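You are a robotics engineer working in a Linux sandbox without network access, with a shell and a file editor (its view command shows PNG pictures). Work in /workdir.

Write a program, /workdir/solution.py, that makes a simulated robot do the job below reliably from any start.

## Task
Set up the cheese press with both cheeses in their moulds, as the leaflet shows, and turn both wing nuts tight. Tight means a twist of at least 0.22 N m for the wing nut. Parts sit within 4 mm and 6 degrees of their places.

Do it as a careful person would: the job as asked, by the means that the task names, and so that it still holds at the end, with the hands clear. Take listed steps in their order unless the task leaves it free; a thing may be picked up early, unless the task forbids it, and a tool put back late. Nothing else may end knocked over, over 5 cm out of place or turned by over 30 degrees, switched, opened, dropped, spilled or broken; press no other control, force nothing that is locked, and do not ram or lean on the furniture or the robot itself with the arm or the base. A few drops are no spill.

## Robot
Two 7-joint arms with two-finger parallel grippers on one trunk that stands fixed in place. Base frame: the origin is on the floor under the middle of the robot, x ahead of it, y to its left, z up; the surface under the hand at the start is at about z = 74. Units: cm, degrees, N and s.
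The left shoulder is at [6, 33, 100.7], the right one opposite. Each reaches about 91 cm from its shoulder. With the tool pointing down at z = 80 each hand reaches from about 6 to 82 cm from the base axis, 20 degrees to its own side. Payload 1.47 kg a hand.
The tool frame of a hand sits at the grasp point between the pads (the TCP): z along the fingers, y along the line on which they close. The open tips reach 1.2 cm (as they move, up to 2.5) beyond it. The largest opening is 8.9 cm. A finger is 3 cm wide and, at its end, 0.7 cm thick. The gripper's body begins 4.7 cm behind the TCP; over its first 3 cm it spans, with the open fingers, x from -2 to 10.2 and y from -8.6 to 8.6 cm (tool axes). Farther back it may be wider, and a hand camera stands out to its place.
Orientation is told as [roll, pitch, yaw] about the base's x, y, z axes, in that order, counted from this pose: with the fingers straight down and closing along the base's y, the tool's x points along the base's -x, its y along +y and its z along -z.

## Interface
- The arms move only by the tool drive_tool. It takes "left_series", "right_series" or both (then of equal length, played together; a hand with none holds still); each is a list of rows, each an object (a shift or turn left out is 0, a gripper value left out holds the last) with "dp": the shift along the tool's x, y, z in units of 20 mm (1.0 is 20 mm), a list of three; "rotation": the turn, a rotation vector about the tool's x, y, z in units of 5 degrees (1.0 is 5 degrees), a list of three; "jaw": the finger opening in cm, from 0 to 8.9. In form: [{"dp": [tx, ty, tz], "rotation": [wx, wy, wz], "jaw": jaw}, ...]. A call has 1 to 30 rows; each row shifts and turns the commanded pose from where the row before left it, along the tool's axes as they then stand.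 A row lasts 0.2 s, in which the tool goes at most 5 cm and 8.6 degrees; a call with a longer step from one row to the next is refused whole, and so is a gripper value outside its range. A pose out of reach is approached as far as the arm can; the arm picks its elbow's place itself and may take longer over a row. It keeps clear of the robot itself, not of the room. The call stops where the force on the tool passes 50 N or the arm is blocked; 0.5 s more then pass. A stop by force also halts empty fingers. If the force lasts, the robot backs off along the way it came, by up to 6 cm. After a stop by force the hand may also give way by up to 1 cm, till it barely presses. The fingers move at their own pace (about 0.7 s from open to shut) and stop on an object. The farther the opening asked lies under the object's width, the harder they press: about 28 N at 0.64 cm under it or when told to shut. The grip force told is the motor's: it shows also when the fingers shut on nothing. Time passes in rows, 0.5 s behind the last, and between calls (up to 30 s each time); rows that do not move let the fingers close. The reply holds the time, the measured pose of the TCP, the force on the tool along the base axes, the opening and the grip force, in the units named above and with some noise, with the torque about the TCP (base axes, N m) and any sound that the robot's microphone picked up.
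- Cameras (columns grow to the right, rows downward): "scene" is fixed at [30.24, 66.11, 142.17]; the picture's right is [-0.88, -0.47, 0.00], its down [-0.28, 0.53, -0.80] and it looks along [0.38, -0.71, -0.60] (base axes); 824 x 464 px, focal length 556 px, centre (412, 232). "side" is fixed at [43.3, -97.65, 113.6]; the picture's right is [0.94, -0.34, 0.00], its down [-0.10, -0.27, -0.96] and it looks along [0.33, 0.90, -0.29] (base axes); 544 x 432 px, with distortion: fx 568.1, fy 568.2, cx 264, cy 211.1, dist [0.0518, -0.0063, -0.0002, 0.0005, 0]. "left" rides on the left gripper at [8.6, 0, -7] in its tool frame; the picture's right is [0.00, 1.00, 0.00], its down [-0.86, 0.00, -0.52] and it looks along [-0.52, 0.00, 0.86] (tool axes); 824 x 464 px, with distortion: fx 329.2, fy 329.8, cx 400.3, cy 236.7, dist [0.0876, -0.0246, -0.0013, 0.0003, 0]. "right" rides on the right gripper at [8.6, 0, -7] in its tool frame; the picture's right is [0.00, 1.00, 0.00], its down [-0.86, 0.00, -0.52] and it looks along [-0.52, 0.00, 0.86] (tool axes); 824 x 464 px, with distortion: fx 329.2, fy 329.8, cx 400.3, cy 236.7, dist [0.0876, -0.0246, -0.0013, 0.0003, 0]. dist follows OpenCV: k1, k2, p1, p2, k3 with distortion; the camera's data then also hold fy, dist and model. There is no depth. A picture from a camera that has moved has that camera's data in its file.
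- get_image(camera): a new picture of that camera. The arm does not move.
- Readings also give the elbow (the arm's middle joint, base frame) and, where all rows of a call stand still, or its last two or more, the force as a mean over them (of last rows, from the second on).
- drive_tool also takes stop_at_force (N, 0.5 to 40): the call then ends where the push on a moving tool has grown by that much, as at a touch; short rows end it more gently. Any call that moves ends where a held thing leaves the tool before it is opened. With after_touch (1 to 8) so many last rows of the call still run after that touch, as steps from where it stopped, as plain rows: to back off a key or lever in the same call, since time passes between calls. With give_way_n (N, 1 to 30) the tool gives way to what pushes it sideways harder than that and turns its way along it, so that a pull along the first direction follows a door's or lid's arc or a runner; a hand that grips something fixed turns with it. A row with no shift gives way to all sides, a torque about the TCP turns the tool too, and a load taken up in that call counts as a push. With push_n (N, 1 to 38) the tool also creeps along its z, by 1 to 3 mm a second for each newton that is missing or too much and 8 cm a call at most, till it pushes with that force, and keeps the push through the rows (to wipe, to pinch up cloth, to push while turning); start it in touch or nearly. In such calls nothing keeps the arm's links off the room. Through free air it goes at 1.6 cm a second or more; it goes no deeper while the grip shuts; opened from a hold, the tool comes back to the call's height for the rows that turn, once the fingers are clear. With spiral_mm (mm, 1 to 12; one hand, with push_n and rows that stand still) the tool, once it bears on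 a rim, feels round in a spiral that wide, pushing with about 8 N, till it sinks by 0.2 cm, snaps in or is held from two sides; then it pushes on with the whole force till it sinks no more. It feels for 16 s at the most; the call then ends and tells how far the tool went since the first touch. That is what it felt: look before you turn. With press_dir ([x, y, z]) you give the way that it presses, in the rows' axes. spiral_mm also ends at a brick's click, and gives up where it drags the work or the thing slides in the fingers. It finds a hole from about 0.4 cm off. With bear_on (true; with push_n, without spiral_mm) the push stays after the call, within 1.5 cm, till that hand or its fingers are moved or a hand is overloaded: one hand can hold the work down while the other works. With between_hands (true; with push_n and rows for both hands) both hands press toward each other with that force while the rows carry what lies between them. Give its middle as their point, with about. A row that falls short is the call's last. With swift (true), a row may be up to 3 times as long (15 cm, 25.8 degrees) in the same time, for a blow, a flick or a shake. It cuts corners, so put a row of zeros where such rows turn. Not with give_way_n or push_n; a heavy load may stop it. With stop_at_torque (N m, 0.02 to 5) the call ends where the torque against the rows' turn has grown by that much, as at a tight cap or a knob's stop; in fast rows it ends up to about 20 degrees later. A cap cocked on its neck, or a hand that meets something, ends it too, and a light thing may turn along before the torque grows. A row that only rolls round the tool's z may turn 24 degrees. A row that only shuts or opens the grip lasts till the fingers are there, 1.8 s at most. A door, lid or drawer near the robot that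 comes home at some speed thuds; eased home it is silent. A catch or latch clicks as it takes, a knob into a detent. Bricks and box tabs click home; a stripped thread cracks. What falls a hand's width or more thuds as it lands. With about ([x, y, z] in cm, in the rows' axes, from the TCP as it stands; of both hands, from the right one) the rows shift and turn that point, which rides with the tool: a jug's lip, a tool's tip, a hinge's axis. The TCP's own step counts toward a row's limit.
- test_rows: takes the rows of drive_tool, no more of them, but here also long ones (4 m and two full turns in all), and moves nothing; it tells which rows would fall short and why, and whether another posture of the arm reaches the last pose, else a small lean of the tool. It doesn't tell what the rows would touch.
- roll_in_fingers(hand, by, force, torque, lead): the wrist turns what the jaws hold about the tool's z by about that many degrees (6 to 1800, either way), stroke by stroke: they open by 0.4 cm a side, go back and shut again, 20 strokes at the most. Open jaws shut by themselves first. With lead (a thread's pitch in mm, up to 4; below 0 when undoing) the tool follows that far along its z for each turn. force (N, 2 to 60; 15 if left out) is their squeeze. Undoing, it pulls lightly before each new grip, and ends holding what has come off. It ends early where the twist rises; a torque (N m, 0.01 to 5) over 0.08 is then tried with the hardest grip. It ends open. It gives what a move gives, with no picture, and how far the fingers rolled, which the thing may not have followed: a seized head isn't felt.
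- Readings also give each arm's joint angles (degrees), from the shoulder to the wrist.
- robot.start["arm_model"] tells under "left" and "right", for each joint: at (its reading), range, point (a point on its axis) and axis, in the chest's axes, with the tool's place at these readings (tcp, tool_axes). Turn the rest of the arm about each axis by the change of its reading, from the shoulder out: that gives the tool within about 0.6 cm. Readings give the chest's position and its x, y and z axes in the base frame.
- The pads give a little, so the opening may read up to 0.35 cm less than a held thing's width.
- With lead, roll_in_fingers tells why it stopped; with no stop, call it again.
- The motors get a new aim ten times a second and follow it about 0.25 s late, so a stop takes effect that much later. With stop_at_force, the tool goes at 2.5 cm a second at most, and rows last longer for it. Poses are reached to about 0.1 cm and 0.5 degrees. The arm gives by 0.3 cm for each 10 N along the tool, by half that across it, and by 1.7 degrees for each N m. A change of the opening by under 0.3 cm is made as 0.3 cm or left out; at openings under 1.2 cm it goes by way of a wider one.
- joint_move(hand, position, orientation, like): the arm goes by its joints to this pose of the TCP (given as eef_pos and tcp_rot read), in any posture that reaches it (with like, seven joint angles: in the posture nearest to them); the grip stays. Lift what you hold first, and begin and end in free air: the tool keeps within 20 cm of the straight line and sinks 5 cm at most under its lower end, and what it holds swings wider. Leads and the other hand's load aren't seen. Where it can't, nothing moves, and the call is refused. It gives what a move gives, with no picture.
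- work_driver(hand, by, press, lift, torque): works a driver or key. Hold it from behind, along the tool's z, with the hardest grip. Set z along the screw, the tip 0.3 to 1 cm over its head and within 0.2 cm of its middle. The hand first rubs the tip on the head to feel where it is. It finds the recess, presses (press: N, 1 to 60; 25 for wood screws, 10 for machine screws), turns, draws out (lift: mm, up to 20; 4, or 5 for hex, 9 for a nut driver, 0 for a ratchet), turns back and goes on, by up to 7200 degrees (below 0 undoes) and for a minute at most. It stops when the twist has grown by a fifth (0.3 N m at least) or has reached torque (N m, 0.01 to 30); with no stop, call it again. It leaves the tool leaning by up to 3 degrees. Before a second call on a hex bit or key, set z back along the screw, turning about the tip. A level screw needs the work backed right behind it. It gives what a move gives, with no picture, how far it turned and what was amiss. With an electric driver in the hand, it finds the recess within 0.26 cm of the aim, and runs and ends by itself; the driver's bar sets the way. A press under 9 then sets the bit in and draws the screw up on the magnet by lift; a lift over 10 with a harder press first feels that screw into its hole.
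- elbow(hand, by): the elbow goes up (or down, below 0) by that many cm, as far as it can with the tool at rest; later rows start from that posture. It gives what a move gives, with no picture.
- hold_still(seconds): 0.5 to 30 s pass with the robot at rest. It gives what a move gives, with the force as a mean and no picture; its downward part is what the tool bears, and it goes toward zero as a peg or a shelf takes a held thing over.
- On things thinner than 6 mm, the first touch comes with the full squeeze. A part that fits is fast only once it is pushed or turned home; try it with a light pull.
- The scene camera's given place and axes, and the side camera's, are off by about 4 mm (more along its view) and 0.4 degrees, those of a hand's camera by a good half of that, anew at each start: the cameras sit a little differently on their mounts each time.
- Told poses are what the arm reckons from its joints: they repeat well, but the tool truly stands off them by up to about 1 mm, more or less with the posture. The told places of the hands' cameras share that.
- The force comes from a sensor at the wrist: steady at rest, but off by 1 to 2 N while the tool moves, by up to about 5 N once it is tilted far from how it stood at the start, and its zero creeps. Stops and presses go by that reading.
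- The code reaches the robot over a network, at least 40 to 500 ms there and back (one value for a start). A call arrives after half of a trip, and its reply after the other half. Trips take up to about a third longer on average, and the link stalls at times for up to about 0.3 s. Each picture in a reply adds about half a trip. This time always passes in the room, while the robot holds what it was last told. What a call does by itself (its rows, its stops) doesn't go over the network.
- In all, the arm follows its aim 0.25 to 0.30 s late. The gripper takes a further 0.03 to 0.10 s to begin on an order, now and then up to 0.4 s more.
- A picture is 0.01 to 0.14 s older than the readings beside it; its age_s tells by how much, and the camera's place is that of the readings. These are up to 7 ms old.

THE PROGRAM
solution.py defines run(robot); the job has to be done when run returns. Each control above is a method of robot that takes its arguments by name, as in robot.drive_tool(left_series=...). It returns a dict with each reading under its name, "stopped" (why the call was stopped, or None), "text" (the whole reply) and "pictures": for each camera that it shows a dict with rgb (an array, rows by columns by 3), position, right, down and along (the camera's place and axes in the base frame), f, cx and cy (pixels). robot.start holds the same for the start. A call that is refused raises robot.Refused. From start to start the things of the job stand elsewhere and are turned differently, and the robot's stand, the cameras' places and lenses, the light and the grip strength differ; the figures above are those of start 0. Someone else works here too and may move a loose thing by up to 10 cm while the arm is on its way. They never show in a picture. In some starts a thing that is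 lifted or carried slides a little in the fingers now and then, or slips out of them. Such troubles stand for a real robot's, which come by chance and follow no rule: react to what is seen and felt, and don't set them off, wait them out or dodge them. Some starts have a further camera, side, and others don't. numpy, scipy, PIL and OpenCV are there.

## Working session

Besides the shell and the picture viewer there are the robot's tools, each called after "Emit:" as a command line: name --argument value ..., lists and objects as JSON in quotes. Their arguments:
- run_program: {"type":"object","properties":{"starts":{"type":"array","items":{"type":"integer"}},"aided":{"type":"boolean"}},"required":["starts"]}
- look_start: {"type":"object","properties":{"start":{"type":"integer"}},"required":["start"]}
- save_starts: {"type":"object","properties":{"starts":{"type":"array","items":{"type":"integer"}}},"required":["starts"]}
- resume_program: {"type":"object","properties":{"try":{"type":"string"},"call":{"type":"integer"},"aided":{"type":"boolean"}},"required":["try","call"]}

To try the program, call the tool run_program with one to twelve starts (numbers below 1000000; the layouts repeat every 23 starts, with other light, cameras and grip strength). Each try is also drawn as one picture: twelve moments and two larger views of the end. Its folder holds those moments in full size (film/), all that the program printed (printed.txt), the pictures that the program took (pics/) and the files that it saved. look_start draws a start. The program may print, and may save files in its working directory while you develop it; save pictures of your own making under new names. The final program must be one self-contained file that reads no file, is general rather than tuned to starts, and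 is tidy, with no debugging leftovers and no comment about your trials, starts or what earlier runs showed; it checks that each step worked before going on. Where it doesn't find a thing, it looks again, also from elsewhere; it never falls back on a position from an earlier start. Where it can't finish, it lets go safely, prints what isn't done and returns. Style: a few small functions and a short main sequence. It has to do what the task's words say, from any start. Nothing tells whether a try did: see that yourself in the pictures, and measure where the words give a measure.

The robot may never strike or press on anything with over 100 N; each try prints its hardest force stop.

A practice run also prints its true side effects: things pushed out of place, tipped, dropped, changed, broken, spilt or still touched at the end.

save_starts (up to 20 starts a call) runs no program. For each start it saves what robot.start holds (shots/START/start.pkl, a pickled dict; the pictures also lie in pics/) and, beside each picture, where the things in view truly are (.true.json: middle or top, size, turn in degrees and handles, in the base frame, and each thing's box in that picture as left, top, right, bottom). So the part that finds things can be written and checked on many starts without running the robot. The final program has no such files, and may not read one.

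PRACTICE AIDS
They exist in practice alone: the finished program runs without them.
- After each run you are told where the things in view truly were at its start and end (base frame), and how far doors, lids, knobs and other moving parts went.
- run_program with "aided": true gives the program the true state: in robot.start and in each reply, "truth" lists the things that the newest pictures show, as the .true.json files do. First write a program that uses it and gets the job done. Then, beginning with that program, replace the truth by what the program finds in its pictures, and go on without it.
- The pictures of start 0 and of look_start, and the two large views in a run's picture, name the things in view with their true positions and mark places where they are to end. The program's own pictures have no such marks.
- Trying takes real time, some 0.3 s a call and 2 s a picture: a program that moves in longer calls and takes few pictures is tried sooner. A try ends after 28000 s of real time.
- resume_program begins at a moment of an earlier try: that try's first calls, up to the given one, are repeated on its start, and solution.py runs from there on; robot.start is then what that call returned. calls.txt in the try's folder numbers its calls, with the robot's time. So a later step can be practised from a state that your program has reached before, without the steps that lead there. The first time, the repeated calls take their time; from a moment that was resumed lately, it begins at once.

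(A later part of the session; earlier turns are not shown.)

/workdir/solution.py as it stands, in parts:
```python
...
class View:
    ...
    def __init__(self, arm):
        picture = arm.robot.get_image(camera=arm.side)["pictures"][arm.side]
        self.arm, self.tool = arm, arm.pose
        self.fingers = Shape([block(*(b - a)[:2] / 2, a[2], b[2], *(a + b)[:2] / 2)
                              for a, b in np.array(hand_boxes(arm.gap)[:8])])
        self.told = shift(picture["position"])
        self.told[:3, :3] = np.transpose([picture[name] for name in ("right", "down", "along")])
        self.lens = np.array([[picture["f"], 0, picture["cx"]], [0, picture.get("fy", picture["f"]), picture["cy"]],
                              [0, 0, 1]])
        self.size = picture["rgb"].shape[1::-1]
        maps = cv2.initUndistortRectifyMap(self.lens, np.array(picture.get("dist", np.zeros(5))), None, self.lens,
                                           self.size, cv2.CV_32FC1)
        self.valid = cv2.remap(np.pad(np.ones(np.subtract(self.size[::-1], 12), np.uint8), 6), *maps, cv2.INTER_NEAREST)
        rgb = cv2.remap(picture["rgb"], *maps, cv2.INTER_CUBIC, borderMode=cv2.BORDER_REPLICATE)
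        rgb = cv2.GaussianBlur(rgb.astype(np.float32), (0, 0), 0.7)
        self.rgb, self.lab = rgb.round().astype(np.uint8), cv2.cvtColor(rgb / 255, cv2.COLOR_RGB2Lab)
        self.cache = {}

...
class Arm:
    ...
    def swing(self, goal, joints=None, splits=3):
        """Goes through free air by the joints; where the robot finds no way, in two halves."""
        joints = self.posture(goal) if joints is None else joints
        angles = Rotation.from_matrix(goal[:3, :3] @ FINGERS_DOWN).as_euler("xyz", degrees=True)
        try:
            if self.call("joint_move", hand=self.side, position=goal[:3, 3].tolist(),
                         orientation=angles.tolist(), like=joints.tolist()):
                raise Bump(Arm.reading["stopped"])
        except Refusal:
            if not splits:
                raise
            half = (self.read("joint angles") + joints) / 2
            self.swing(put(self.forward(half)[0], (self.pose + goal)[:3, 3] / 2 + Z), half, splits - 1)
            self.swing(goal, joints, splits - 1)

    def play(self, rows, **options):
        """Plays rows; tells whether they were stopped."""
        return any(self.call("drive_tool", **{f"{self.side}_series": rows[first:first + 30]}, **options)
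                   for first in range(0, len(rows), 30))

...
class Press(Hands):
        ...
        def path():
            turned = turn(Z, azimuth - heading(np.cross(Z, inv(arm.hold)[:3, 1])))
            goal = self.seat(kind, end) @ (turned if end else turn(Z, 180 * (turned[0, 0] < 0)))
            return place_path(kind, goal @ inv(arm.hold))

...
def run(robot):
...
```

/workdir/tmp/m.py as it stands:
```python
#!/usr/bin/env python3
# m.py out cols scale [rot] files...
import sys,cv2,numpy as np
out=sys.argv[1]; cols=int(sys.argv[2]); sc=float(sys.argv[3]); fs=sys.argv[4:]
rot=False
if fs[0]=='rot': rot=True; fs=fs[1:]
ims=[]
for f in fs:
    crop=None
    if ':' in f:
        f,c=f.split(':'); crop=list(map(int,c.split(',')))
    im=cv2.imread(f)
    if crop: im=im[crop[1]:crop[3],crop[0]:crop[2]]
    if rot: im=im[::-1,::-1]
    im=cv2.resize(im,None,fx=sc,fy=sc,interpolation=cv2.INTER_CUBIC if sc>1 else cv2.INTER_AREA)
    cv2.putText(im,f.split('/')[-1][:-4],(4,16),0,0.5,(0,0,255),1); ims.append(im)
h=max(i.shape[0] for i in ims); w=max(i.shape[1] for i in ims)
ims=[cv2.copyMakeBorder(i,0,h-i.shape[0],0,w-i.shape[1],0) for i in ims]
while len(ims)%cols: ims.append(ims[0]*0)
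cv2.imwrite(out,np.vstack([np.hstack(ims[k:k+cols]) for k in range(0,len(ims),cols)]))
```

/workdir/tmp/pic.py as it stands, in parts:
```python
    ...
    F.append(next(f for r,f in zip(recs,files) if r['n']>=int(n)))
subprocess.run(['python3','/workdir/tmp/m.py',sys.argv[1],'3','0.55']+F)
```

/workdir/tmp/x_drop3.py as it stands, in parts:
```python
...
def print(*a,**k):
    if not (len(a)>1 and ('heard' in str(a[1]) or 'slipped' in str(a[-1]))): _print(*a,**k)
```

```bash
cd /workdir && cmp solution.py runs/039_start2042/solution.py && echo same file && python3 - <<'E'
import glob,os,re,subprocess,numpy as np
E={2020:((67.9,5.3,-91),[(67.9,5.2)],[(68.1,10),(68,.4),(68,.5)],[(67.9,5.2)],[(68,16.9),(67.7,-6.3)]),
2021:((64.2,11.4,-92),[(64.2,11.3)],[(64,6.5),(64.5,16.1),(64.1,6.5),(64.5,16.2),(64.1,6.6),(64.4,16.2)],[(64.3,11.3)],[(64.7,23),(63.7,-.2)]),
2022:((62.1,-4.6,79),[(62.1,-4.6)],[(63.1,.2),(61.3,-9.4),(61.1,-9.4),(61.2,-9.4),(63.2,.2),(63.1,.3)],[(62.1,-4.5)],[(64.3,6.8),(59.9,-16)]),
2025:((64,.5,-90),[(64.1,.5)],[(64.1,-4.3),(64.1,5.2),(64.2,-4.3),(64.1,5.3)],[(64.1,.6)],[(64,12.1),(64,-11.1)]),
2028:((62.7,-9.8,-89),[(62.8,-9.7)],[(62.9,-14.5),(63,-14.5),(62.8,-4.9),(62.8,-4.8)],[(62.8,-9.7)],[(62.5,1.8),(63,-21.4)]),
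2031:((64,.5,-90),[(64.1,.5)],[(64.2,-4.3),(64.2,5.3),(64.2,5.4)],[(64.1,.5)],[(64,12.1),(64,-11.1)]),
2034:((63.1,-.1,-90),[(63.2,-.1)],[(63.2,-4.8),(63.3,-4.9),(63.1,4.7),(63.2,4.7),(63.2,4.8)],[(63.2,-.1)],[(63,11.5),(63.1,-11.7)]),
2037:((69,.5,-90),[(69,.5)],[(69.1,5.3),(69.1,-4.3),(69.2,5.4)],[(69.1,.5)],[(69,12.1),(69,-11.1)]),
2040:((69,-4.5,-90),[(69,-4.5)],[(69,.3),(69.1,-9.3),(69.1,-9.2),(69,-9.2)],[(69.1,-4.5)],[(69,7.1),(69,-16.1)]),
2042:((64,5.5,-90),[(63.9,5.6)],[(64,10.3),(63.9,.8),(64,.8),(64.1,10.3),(64,10.4)],[(64.1,5.6)],[(64,17.1),(64,-6.1)])}
ends=[];ev=[]
for k,((x,y,a),*g) in E.items():
    u=np.array([np.cos(np.radians(a)),np.sin(np.radians(a))]); c=np.array([x,y])
    off=max(float(round(10*max(min(np.linalg.norm(np.array(p)-c-s*o*u) for s in(-1,1)) for p in ps),1)) for ps,o in zip(g,(0,4.8,0,11.6)))
    d=f'runs/039_start{k}'
    L=[l.split() for l in open(d+'/calls.txt') if l.strip() and l.split()[0].isdigit()]
    s=''.join({'drive_tool':'d','joint_move':'J','get_image':'I'}.get(l[3],'?') for l in L)
    img=[i for i,ch in enumerate(s) if ch=='I']
    pics=sorted([p for p in glob.glob(d+'/pics/*.png') if not os.path.basename(p).startswith('000')],key=lambda p:int(os.path.basename(p).split('_')[0]))
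    groups=[(m.start(),m.group().count('I')) for m in re.finditer(r'I(?:J{1,4}d{0,2}I){1,}',s)][1:]
    print(k,'printed',os.path.getsize(d+'/printed.txt'),'worst mm',off,'pictures',len(img))
    ends+=pics[-1:]
    for st,n in groups:
        i=img.index(st); ev+=[pics[i-1],pics[i+1]]
        print('    search',n,os.path.basename(pics[i-1]),s[img[i-1]:st],np.diff([float(l[1]) for l in L[img[i-1]:st]]).round(1).tolist())
subprocess.run(['python3','tmp/m.py','tmp/end39.png','5','0.3','rot']+ends)
subprocess.run(['python3','tmp/m.py','tmp/ev39.png','4','0.4','rot']+ev)
E
```

```text
same file
2020 printed 0 worst mm 2.1 pictures 49
2021 printed 0 worst mm 1.6 pictures 54
    search 3 117_left.png IdJ [2.9, 2.3]
2022 printed 0 worst mm 2.1 pictures 49
2025 printed 0 worst mm 2.0 pictures 56
    search 3 259_left.png IddddddddddJJ [1.5, 2.6, 1.8, 1.0, 1.5, 1.7, 0.9, 1.0, 1.8, 2.4, 2.7, 3.4]
2028 printed 0 worst mm 2.7 pictures 58
    search 3 284_right.png IdddddddJ [2.3, 2.8, 1.4, 2.1, 1.2, 1.4, 2.8, 3.2]
2031 printed 0 worst mm 2.2 pictures 62
    search 3 070_left.png IdJ [2.5, 3.8]
    search 3 084_left.png IdddddddddJ [1.3, 2.5, 1.6, 1.7, 3.1, 5.2, 0.9, 1.1, 2.1, 4.1]
    search 3 295_right.png IdddddddddddJ [1.7, 2.5, 1.8, 1.1, 1.8, 1.7, 2.8, 2.9, 0.9, 1.2, 2.5, 2.2]
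2034 printed 0 worst mm 2.0 pictures 63
    search 3 066_left.png IdJ [2.4, 3.9]
    search 3 250_right.png IdddddddddJ [1.7, 2.4, 1.8, 1.0, 1.6, 1.4, 0.8, 1.2, 2.4, 1.6]
    search 3 271_right.png IdddddddddJ [1.5, 2.4, 1.2, 1.6, 5.0, 2.3, 0.8, 0.9, 2.2, 2.6]
2037 printed 0 worst mm 2.2 pictures 60
    search 3 066_left.png IdddddddddJ [1.2, 2.4, 1.6, 1.6, 3.0, 1.8, 0.8, 1.0, 2.2, 4.0]
    search 3 229_right.png IdddddddJ [1.2, 2.0, 1.5, 1.3, 0.8, 1.0, 2.4, 2.6]
    search 3 278_right.png IdddddddddddJ [1.5, 2.5, 1.5, 1.0, 1.6, 1.6, 2.6, 3.1, 0.8, 1.0, 2.2, 1.5]
2040 printed 0 worst mm 1.4 pictures 49
2042 printed 0 worst mm 1.4 pictures 50
```

View /workdir/tmp/ev39.png

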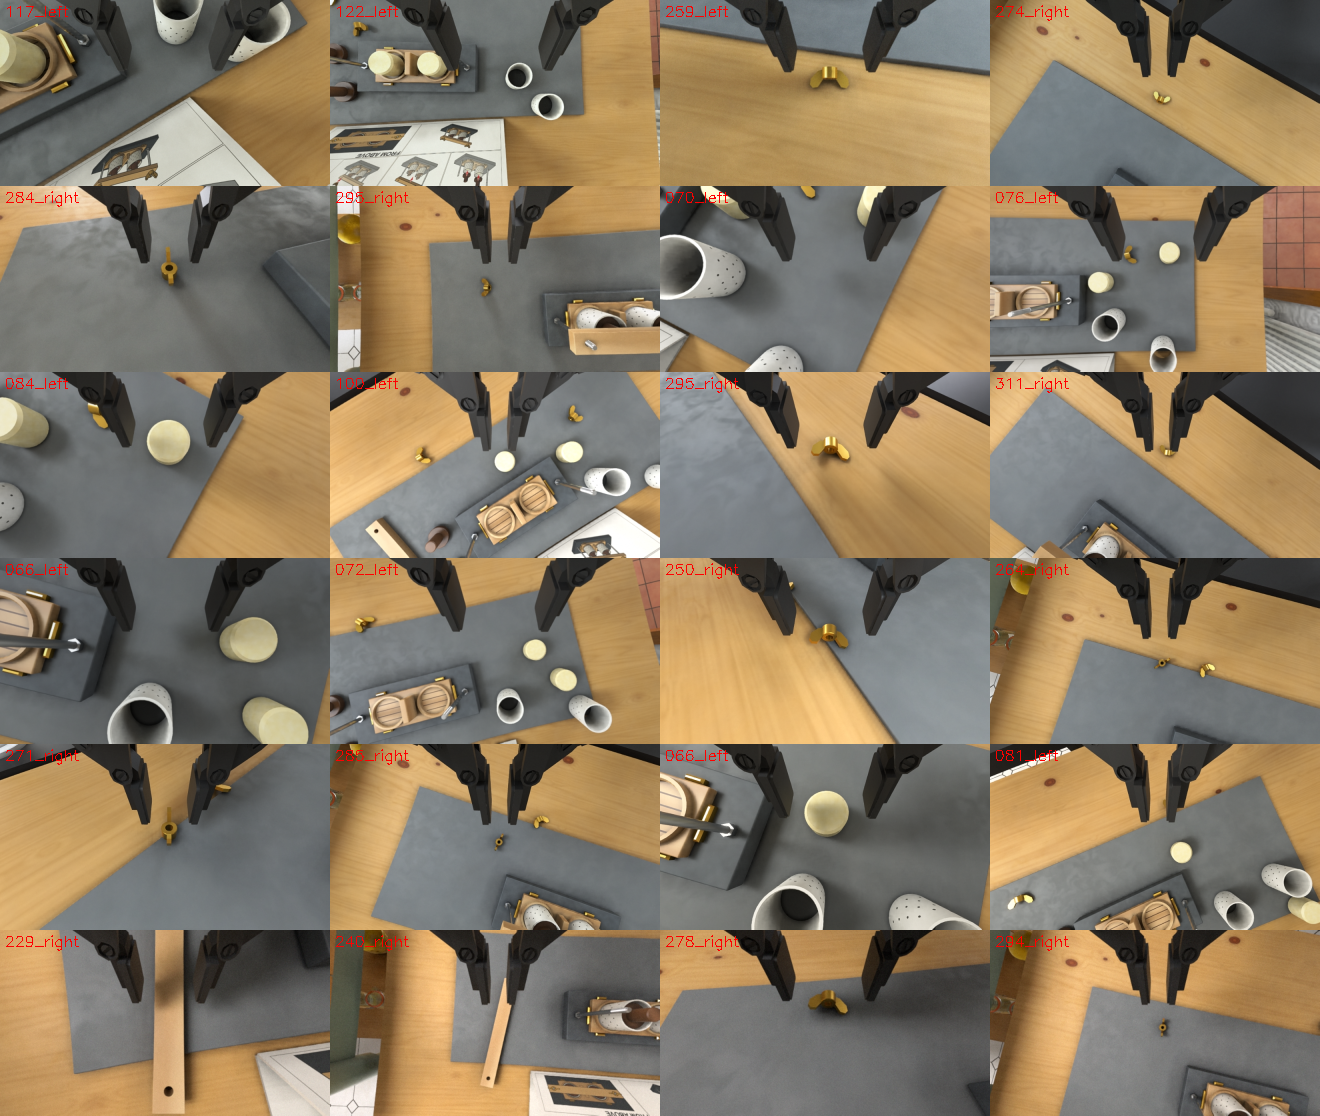

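View /workdir/tmp/end39.png

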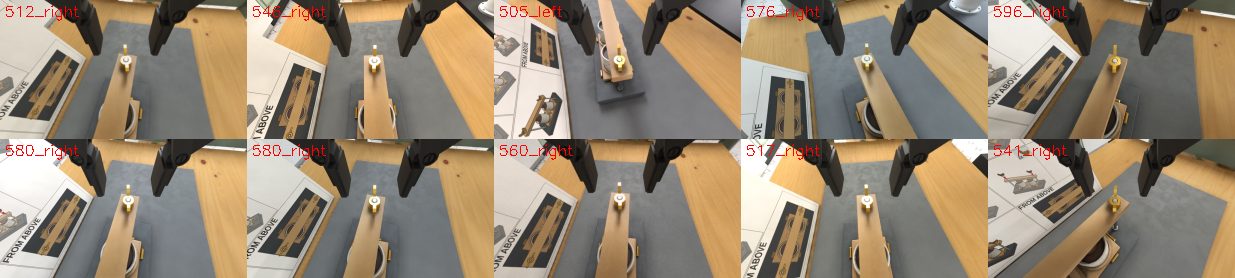

